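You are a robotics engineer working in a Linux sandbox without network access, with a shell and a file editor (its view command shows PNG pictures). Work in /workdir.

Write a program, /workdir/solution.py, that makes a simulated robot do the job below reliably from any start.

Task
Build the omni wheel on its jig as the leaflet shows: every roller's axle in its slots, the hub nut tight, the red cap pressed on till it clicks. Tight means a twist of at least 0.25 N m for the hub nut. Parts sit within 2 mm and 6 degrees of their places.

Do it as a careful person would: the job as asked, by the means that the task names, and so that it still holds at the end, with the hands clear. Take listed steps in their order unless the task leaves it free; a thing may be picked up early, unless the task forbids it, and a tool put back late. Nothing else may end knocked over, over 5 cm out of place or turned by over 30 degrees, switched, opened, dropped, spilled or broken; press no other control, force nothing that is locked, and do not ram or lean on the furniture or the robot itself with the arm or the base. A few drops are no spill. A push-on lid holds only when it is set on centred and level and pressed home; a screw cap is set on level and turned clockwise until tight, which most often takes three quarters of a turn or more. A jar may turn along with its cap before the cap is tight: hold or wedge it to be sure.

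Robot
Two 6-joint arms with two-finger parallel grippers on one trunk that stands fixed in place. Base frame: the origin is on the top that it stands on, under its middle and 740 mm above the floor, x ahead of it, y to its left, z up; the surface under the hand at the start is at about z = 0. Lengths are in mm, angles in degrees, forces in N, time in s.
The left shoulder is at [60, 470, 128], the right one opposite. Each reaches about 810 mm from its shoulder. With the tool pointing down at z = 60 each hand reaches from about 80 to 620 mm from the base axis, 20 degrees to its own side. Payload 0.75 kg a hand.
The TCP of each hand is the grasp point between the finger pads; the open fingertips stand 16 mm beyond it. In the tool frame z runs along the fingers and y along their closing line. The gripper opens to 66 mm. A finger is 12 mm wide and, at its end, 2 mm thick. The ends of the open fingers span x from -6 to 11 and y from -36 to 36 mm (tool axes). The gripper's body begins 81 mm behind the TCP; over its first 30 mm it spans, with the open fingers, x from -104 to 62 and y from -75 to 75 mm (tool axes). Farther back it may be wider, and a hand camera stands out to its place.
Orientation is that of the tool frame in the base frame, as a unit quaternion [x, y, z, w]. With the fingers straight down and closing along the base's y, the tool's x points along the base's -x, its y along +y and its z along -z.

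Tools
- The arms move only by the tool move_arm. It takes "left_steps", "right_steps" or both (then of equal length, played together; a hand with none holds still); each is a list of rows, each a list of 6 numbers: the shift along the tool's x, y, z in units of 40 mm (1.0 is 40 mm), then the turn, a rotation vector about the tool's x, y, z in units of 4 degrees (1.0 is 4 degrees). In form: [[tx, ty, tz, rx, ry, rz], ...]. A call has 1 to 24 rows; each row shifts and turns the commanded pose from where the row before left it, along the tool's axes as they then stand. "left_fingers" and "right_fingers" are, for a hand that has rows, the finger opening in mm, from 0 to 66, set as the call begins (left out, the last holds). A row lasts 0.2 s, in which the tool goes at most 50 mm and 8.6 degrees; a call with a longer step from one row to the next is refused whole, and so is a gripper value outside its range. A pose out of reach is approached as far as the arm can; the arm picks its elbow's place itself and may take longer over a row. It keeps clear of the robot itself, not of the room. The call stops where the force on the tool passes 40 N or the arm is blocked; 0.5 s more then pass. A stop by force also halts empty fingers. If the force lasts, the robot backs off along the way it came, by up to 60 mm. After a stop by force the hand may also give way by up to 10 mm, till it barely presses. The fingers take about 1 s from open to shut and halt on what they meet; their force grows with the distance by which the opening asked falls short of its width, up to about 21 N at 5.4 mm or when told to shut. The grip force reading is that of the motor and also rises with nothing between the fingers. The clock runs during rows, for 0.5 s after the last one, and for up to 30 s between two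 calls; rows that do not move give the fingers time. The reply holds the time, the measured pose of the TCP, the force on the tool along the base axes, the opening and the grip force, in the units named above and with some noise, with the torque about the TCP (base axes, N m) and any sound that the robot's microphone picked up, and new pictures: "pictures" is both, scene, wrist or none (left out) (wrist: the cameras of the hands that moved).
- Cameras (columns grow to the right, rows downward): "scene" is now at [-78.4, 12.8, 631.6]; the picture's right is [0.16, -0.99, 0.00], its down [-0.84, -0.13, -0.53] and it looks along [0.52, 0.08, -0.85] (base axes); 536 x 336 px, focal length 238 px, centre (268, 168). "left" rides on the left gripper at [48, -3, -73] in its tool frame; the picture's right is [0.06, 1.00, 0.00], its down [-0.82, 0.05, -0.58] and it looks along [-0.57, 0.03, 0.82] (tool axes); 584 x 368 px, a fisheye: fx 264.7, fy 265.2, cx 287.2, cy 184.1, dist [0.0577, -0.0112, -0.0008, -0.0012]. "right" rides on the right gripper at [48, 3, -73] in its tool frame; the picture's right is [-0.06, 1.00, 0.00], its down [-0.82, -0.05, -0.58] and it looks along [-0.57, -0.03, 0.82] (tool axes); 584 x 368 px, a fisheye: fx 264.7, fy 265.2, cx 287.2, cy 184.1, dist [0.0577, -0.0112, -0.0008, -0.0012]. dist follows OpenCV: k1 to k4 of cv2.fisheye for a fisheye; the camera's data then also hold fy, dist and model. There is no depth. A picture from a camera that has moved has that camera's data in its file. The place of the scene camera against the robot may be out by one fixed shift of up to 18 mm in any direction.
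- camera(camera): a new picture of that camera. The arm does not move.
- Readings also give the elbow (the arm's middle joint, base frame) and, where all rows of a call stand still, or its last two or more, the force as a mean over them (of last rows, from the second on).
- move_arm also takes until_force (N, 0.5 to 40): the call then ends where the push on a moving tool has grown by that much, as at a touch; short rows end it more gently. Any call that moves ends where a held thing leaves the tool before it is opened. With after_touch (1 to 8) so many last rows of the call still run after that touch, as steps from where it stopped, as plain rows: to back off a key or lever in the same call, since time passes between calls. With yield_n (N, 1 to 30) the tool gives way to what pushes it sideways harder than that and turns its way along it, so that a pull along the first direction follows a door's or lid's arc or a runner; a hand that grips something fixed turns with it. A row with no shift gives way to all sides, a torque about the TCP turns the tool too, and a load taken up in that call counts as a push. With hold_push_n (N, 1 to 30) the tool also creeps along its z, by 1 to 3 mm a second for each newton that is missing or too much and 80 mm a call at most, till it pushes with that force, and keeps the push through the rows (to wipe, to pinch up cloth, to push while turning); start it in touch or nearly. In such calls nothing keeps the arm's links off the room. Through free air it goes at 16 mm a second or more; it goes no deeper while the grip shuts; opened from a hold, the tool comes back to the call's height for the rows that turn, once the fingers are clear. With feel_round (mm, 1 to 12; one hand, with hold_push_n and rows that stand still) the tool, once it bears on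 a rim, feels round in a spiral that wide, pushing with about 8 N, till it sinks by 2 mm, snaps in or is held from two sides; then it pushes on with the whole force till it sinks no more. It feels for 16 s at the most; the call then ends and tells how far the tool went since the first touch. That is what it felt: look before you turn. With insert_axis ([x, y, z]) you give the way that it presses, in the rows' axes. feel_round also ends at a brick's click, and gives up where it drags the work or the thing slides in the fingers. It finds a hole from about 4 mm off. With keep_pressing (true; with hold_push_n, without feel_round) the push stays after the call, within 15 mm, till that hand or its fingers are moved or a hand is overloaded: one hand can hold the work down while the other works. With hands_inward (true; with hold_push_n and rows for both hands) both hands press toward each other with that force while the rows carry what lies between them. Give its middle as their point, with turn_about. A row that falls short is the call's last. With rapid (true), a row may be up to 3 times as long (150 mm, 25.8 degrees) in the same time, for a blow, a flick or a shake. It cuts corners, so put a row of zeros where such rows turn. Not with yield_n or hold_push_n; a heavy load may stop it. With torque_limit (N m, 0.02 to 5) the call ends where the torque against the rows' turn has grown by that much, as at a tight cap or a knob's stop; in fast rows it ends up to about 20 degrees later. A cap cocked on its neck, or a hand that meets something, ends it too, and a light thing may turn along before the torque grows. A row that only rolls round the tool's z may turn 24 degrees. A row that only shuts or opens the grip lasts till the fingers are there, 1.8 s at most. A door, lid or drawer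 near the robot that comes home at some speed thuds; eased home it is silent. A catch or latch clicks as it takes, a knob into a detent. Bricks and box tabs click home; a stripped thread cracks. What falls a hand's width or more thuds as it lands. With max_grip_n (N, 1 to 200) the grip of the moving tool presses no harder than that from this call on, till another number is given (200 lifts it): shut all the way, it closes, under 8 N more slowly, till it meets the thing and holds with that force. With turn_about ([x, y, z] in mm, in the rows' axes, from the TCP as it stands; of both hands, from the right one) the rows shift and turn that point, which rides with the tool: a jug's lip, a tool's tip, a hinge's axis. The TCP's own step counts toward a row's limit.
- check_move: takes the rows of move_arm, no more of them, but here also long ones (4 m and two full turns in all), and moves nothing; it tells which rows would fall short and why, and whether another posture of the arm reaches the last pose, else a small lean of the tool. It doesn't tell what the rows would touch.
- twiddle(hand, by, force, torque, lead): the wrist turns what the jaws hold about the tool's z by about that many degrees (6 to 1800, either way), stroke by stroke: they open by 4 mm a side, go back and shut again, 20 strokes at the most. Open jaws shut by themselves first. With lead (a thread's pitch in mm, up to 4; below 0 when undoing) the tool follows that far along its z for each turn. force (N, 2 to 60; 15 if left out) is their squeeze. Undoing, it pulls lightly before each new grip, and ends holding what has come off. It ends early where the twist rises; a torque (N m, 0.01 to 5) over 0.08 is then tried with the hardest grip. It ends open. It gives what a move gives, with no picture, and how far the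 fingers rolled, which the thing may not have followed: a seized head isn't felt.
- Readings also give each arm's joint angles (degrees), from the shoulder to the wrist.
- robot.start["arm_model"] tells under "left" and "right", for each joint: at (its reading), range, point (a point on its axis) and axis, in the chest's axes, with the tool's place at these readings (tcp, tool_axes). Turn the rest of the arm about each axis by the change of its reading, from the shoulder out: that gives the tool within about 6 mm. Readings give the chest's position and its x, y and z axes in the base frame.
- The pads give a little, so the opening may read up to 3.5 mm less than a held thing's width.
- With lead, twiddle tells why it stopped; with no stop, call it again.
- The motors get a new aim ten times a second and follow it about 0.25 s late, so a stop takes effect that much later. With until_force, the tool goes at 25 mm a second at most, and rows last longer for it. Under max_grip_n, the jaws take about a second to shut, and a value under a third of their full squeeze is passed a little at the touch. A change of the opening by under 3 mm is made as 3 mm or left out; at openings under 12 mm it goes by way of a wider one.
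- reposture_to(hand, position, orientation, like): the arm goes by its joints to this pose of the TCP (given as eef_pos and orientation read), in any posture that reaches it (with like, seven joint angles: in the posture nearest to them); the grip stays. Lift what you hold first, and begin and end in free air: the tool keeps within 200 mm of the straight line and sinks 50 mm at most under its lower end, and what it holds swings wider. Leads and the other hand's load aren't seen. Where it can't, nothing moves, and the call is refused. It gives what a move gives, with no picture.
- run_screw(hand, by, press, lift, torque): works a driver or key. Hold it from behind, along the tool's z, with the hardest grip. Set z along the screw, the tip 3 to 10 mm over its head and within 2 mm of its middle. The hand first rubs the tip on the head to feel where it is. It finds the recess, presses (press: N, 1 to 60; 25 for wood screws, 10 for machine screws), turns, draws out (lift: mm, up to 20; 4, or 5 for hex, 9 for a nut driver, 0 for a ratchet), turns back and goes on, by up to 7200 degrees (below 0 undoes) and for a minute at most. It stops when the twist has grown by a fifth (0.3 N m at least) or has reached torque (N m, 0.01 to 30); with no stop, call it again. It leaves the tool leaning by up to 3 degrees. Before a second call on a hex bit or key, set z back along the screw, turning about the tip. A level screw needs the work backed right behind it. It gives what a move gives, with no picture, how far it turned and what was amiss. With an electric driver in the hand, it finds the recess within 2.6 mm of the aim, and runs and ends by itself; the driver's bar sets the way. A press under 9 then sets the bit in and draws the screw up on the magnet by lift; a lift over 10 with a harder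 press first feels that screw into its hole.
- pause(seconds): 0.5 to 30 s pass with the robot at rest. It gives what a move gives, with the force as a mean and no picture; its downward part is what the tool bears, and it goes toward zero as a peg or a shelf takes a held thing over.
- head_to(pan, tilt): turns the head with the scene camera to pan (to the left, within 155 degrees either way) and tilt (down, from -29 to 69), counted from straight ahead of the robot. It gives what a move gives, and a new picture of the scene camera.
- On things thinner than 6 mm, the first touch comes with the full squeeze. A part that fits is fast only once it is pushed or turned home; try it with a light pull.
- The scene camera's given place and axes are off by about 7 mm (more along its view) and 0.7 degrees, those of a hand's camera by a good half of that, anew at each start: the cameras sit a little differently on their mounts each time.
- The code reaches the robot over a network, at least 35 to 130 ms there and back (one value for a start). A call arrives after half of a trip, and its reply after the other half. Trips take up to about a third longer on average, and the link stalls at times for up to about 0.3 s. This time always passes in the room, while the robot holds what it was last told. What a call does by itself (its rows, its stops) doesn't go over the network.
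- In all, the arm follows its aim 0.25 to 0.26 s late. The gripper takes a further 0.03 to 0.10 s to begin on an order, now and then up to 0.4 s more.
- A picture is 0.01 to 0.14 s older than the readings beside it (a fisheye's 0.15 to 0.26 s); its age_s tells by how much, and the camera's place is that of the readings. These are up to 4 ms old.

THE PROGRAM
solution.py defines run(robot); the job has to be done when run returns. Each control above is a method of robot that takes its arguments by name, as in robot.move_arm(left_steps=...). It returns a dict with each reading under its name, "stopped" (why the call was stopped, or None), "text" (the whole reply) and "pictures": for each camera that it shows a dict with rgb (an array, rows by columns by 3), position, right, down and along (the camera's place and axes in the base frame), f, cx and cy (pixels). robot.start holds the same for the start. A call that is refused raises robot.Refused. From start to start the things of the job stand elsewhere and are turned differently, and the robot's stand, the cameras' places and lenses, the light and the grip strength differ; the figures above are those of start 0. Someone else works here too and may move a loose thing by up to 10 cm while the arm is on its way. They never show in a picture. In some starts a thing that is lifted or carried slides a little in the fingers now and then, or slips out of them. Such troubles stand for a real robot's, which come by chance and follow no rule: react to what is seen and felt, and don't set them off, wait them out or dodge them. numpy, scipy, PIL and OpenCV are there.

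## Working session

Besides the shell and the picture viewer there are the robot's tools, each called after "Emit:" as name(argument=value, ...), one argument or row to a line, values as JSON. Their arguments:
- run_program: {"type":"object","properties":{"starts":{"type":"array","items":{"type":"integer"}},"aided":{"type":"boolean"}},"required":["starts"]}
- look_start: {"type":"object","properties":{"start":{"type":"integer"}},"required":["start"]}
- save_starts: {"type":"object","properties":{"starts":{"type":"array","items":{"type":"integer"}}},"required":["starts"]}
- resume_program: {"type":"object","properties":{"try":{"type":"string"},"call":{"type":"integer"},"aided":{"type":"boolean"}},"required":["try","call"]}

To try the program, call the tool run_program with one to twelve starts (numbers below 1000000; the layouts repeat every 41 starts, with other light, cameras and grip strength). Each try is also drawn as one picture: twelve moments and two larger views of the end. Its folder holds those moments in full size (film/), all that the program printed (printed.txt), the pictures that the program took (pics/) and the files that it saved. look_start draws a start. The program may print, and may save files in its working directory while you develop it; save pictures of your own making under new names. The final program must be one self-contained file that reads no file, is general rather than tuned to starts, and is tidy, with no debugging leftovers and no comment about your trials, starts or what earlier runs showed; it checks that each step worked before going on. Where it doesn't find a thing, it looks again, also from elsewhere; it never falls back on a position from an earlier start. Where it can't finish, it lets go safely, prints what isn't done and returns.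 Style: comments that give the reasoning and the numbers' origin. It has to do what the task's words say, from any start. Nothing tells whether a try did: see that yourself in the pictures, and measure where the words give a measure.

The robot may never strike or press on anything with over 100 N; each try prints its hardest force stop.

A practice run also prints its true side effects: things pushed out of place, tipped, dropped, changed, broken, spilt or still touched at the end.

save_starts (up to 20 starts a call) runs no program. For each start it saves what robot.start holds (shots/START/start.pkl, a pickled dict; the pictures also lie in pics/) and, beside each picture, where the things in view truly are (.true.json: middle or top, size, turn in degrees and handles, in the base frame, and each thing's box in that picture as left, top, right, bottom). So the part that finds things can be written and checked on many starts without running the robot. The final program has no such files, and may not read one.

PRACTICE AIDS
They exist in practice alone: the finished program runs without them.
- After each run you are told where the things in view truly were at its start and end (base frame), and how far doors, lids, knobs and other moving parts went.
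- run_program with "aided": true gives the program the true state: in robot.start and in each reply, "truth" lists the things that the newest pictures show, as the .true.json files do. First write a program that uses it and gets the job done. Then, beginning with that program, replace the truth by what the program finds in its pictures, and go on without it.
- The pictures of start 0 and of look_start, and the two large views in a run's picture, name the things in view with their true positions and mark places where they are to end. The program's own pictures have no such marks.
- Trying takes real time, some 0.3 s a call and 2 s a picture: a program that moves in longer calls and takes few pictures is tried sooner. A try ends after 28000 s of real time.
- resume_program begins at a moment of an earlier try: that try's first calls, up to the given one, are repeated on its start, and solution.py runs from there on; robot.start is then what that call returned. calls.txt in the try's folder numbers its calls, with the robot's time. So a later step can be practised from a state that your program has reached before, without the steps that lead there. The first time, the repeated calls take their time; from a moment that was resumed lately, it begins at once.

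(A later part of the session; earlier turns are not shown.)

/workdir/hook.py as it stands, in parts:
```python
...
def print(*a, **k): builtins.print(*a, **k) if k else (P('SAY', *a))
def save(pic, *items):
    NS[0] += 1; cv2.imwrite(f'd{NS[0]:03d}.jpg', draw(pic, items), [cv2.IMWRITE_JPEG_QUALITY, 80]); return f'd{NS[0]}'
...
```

View /tmp/last_montage.png

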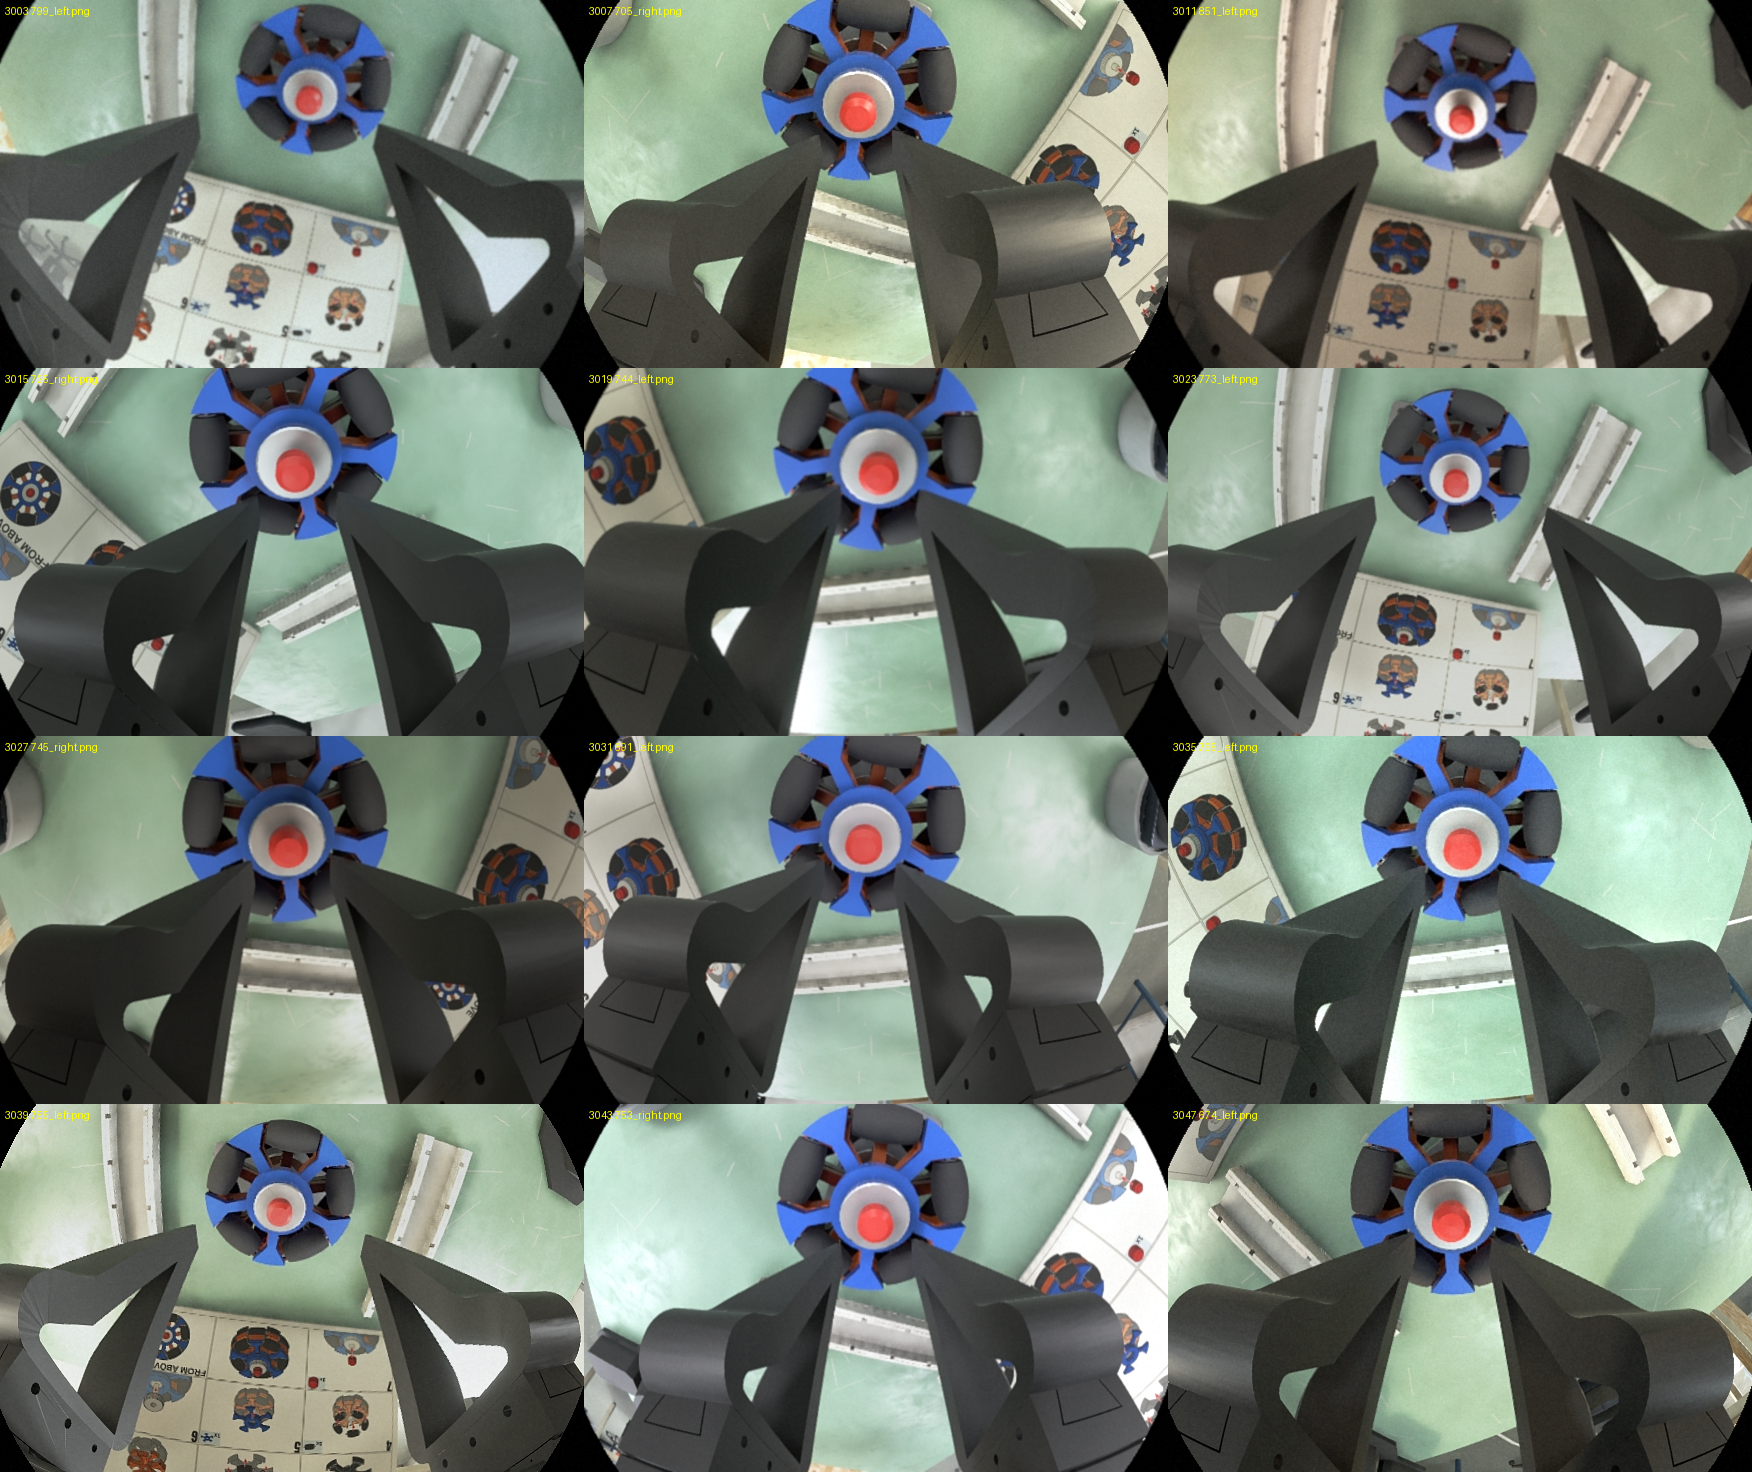

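View /workdir/runs/040_start3023/film.png

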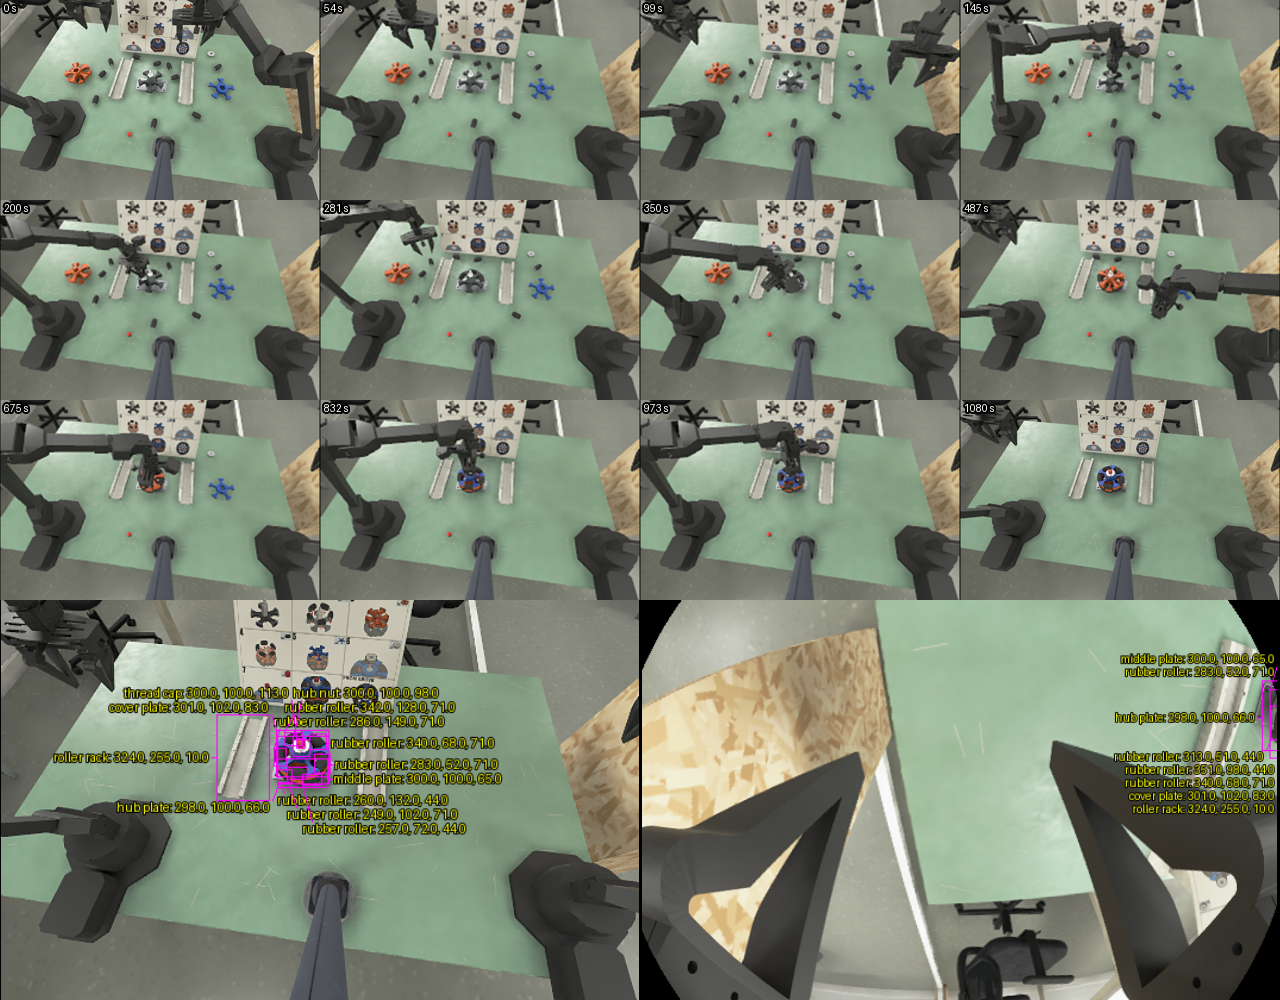

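```bash
cd /workdir && python3 - <<'E'
from PIL import Image, ImageDraw
import numpy as np, cv2
a=Image.open('runs/040_start3023/film/00_0s.png').convert('RGB'); b=Image.open('runs/040_start3023/film/11_1080s.png').convert('RGB')
print(a.size)
w,h=a.size
box=(int(w*.28),int(h*.22),int(w*.68),int(h*.58))
m=Image.new('RGB',(1752,368*2+500))
for i,im in enumerate((a,b)):
    m.paste(im.crop(box).resize((876,500),Image.LANCZOS),(876*i,0))
for i,n in enumerate(['223_right','241_left','244_left','246_left','264_left','209_right']):
    im=Image.open(f'runs/040_start3015/pics/{n}.png').convert('RGB')
    ImageDraw.Draw(im).text((5,5),'3015 '+n,fill=(255,255,0))
    m.paste(im,((i%3)*584,500+(i//3)*368))
m.save('/tmp/check2.png')
A=cv2.cvtColor(np.array(a),cv2.COLOR_RGB2GRAY);B=cv2.cvtColor(np.array(b),cv2.COLOR_RGB2GRAY)
x0,y0,x1,y1=int(w*.345),int(h*.29),int(w*.415),int(h*.50)
r=cv2.matchTemplate(A[y0-10:y1+10,x0-10:x1+10],B[y0:y1,x0:x1],cv2.TM_CCOEFF_NORMED)
print('rack shift px',np.array(cv2.minMaxLoc(r)[3])-10,r.max())
E
```

```text
(640, 400)
rack shift px [0 0] 0.8310543
```

View /tmp/check2.png

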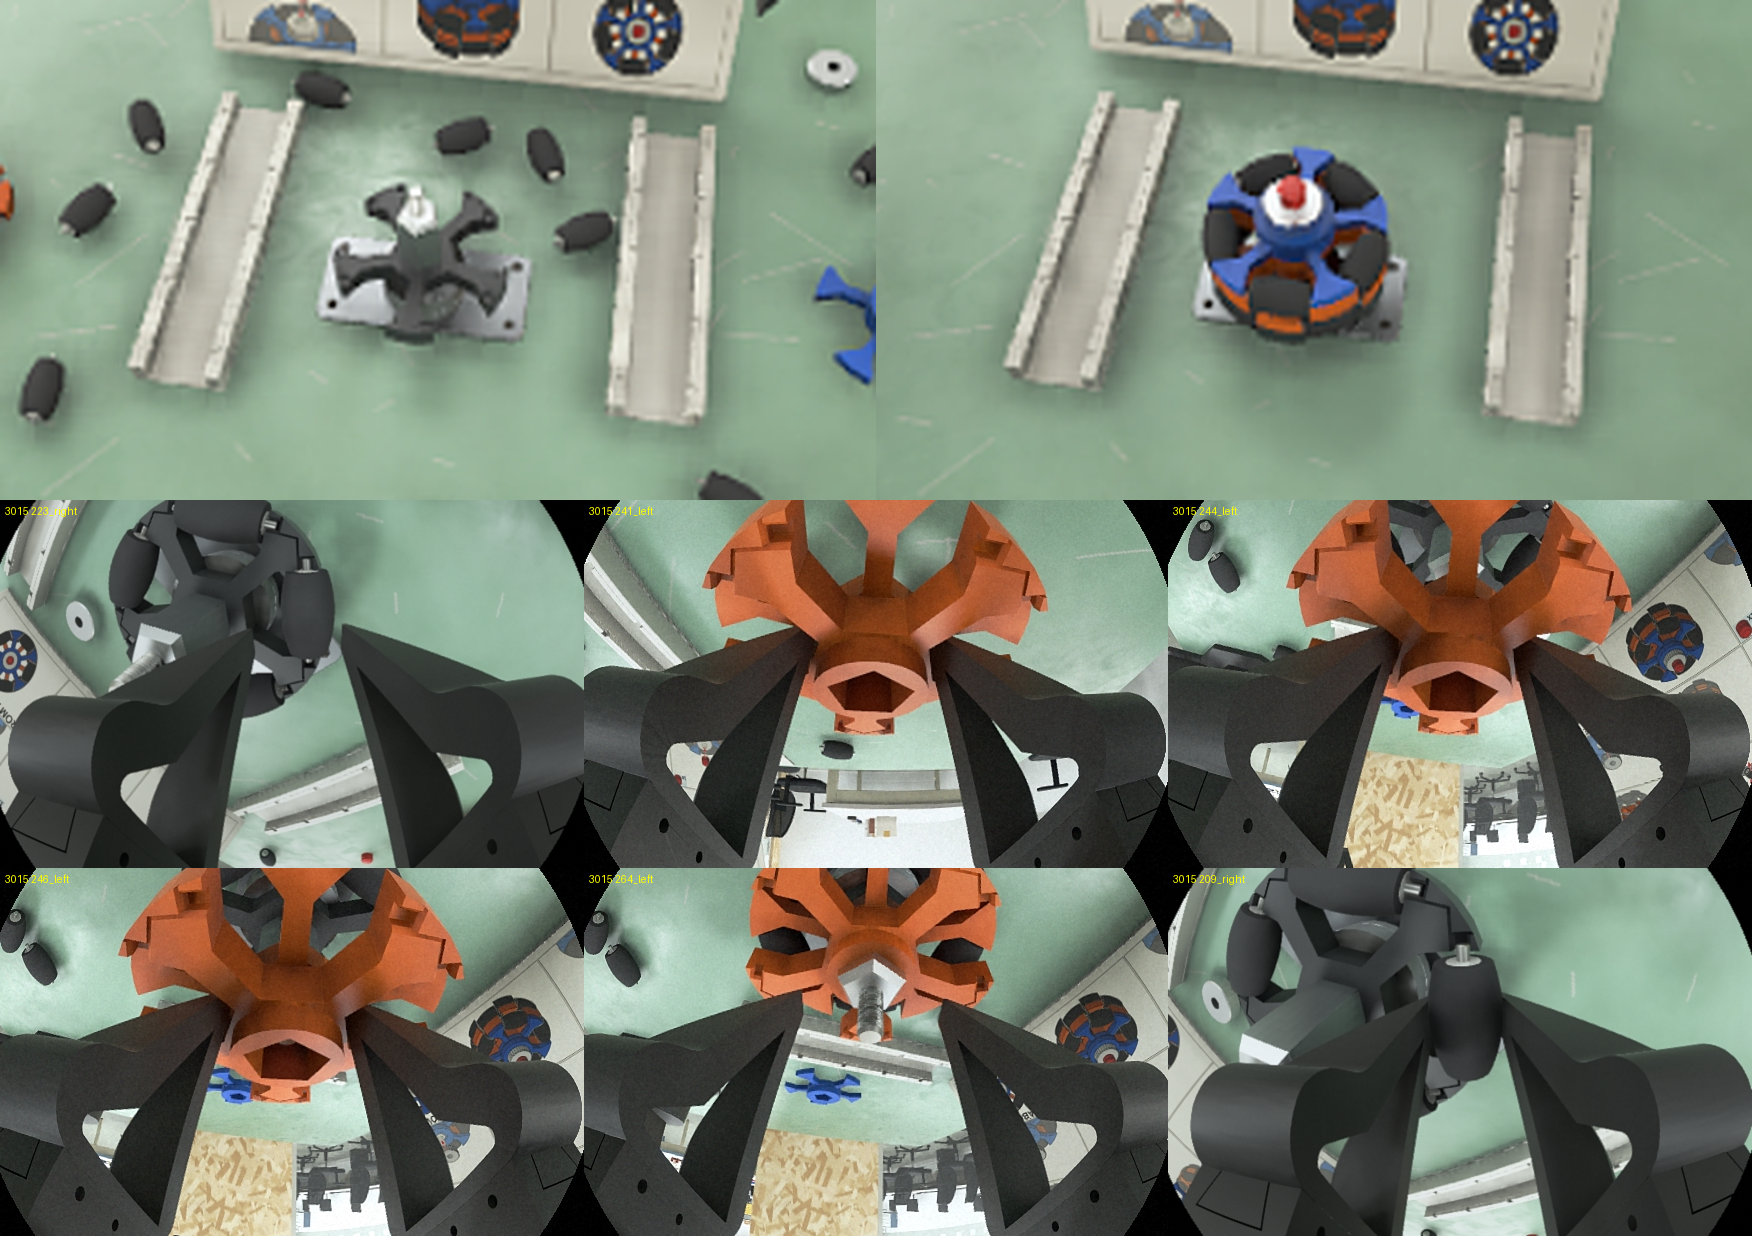

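```bash
cd /workdir && python3 - <<'E'
from PIL import Image, ImageDraw
ns=['084_right','113_right','149_right','171_right','185_right','203_right','205_right','223_right','264_left']
m=Image.new('RGB',(1752,368*3))
for i,n in enumerate(ns):
    im=Image.open(f'runs/040_start3015/pics/{n}.png').convert('RGB').point(lambda v:int(255*(v/255)**0.7))
    ImageDraw.Draw(im).text((5,5),'3015 '+n,fill=(255,255,0))
    m.paste(im,((i%3)*584,(i//3)*368))
m.save('/tmp/check3.png')
E
```

```text
(no output)
```

View /tmp/check3.png

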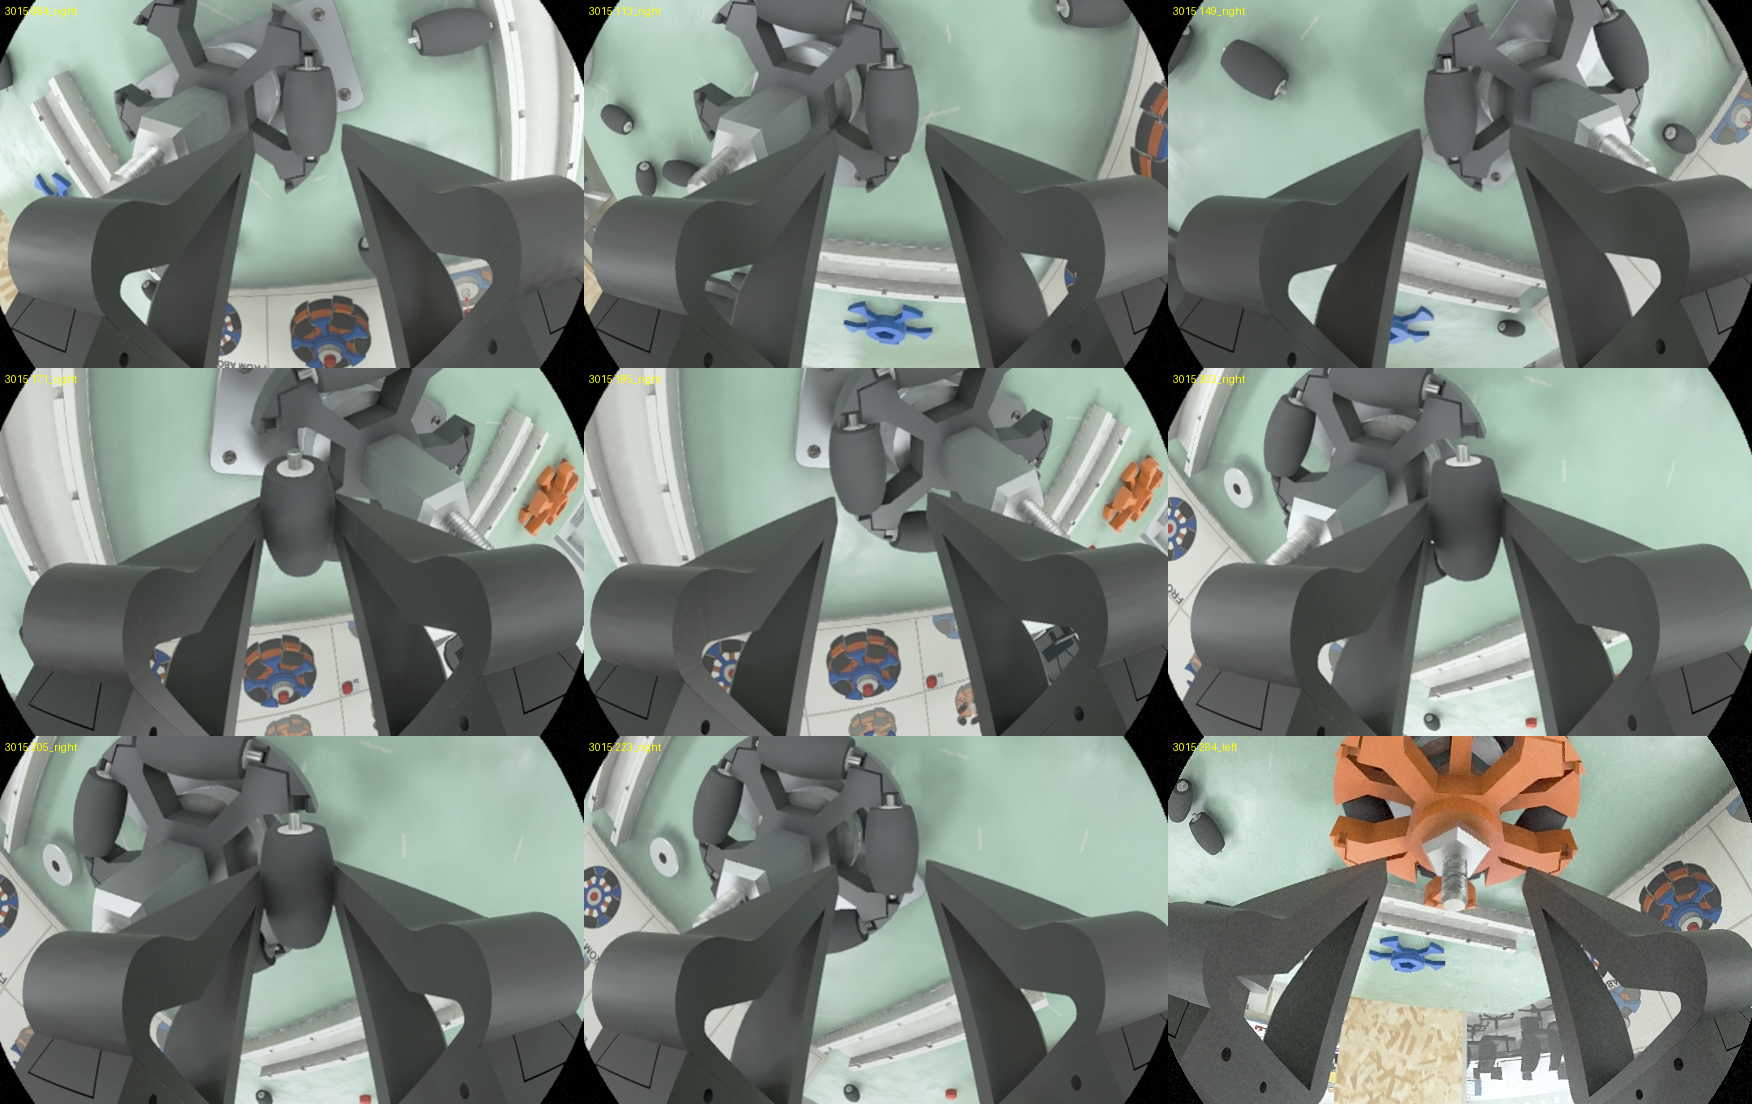

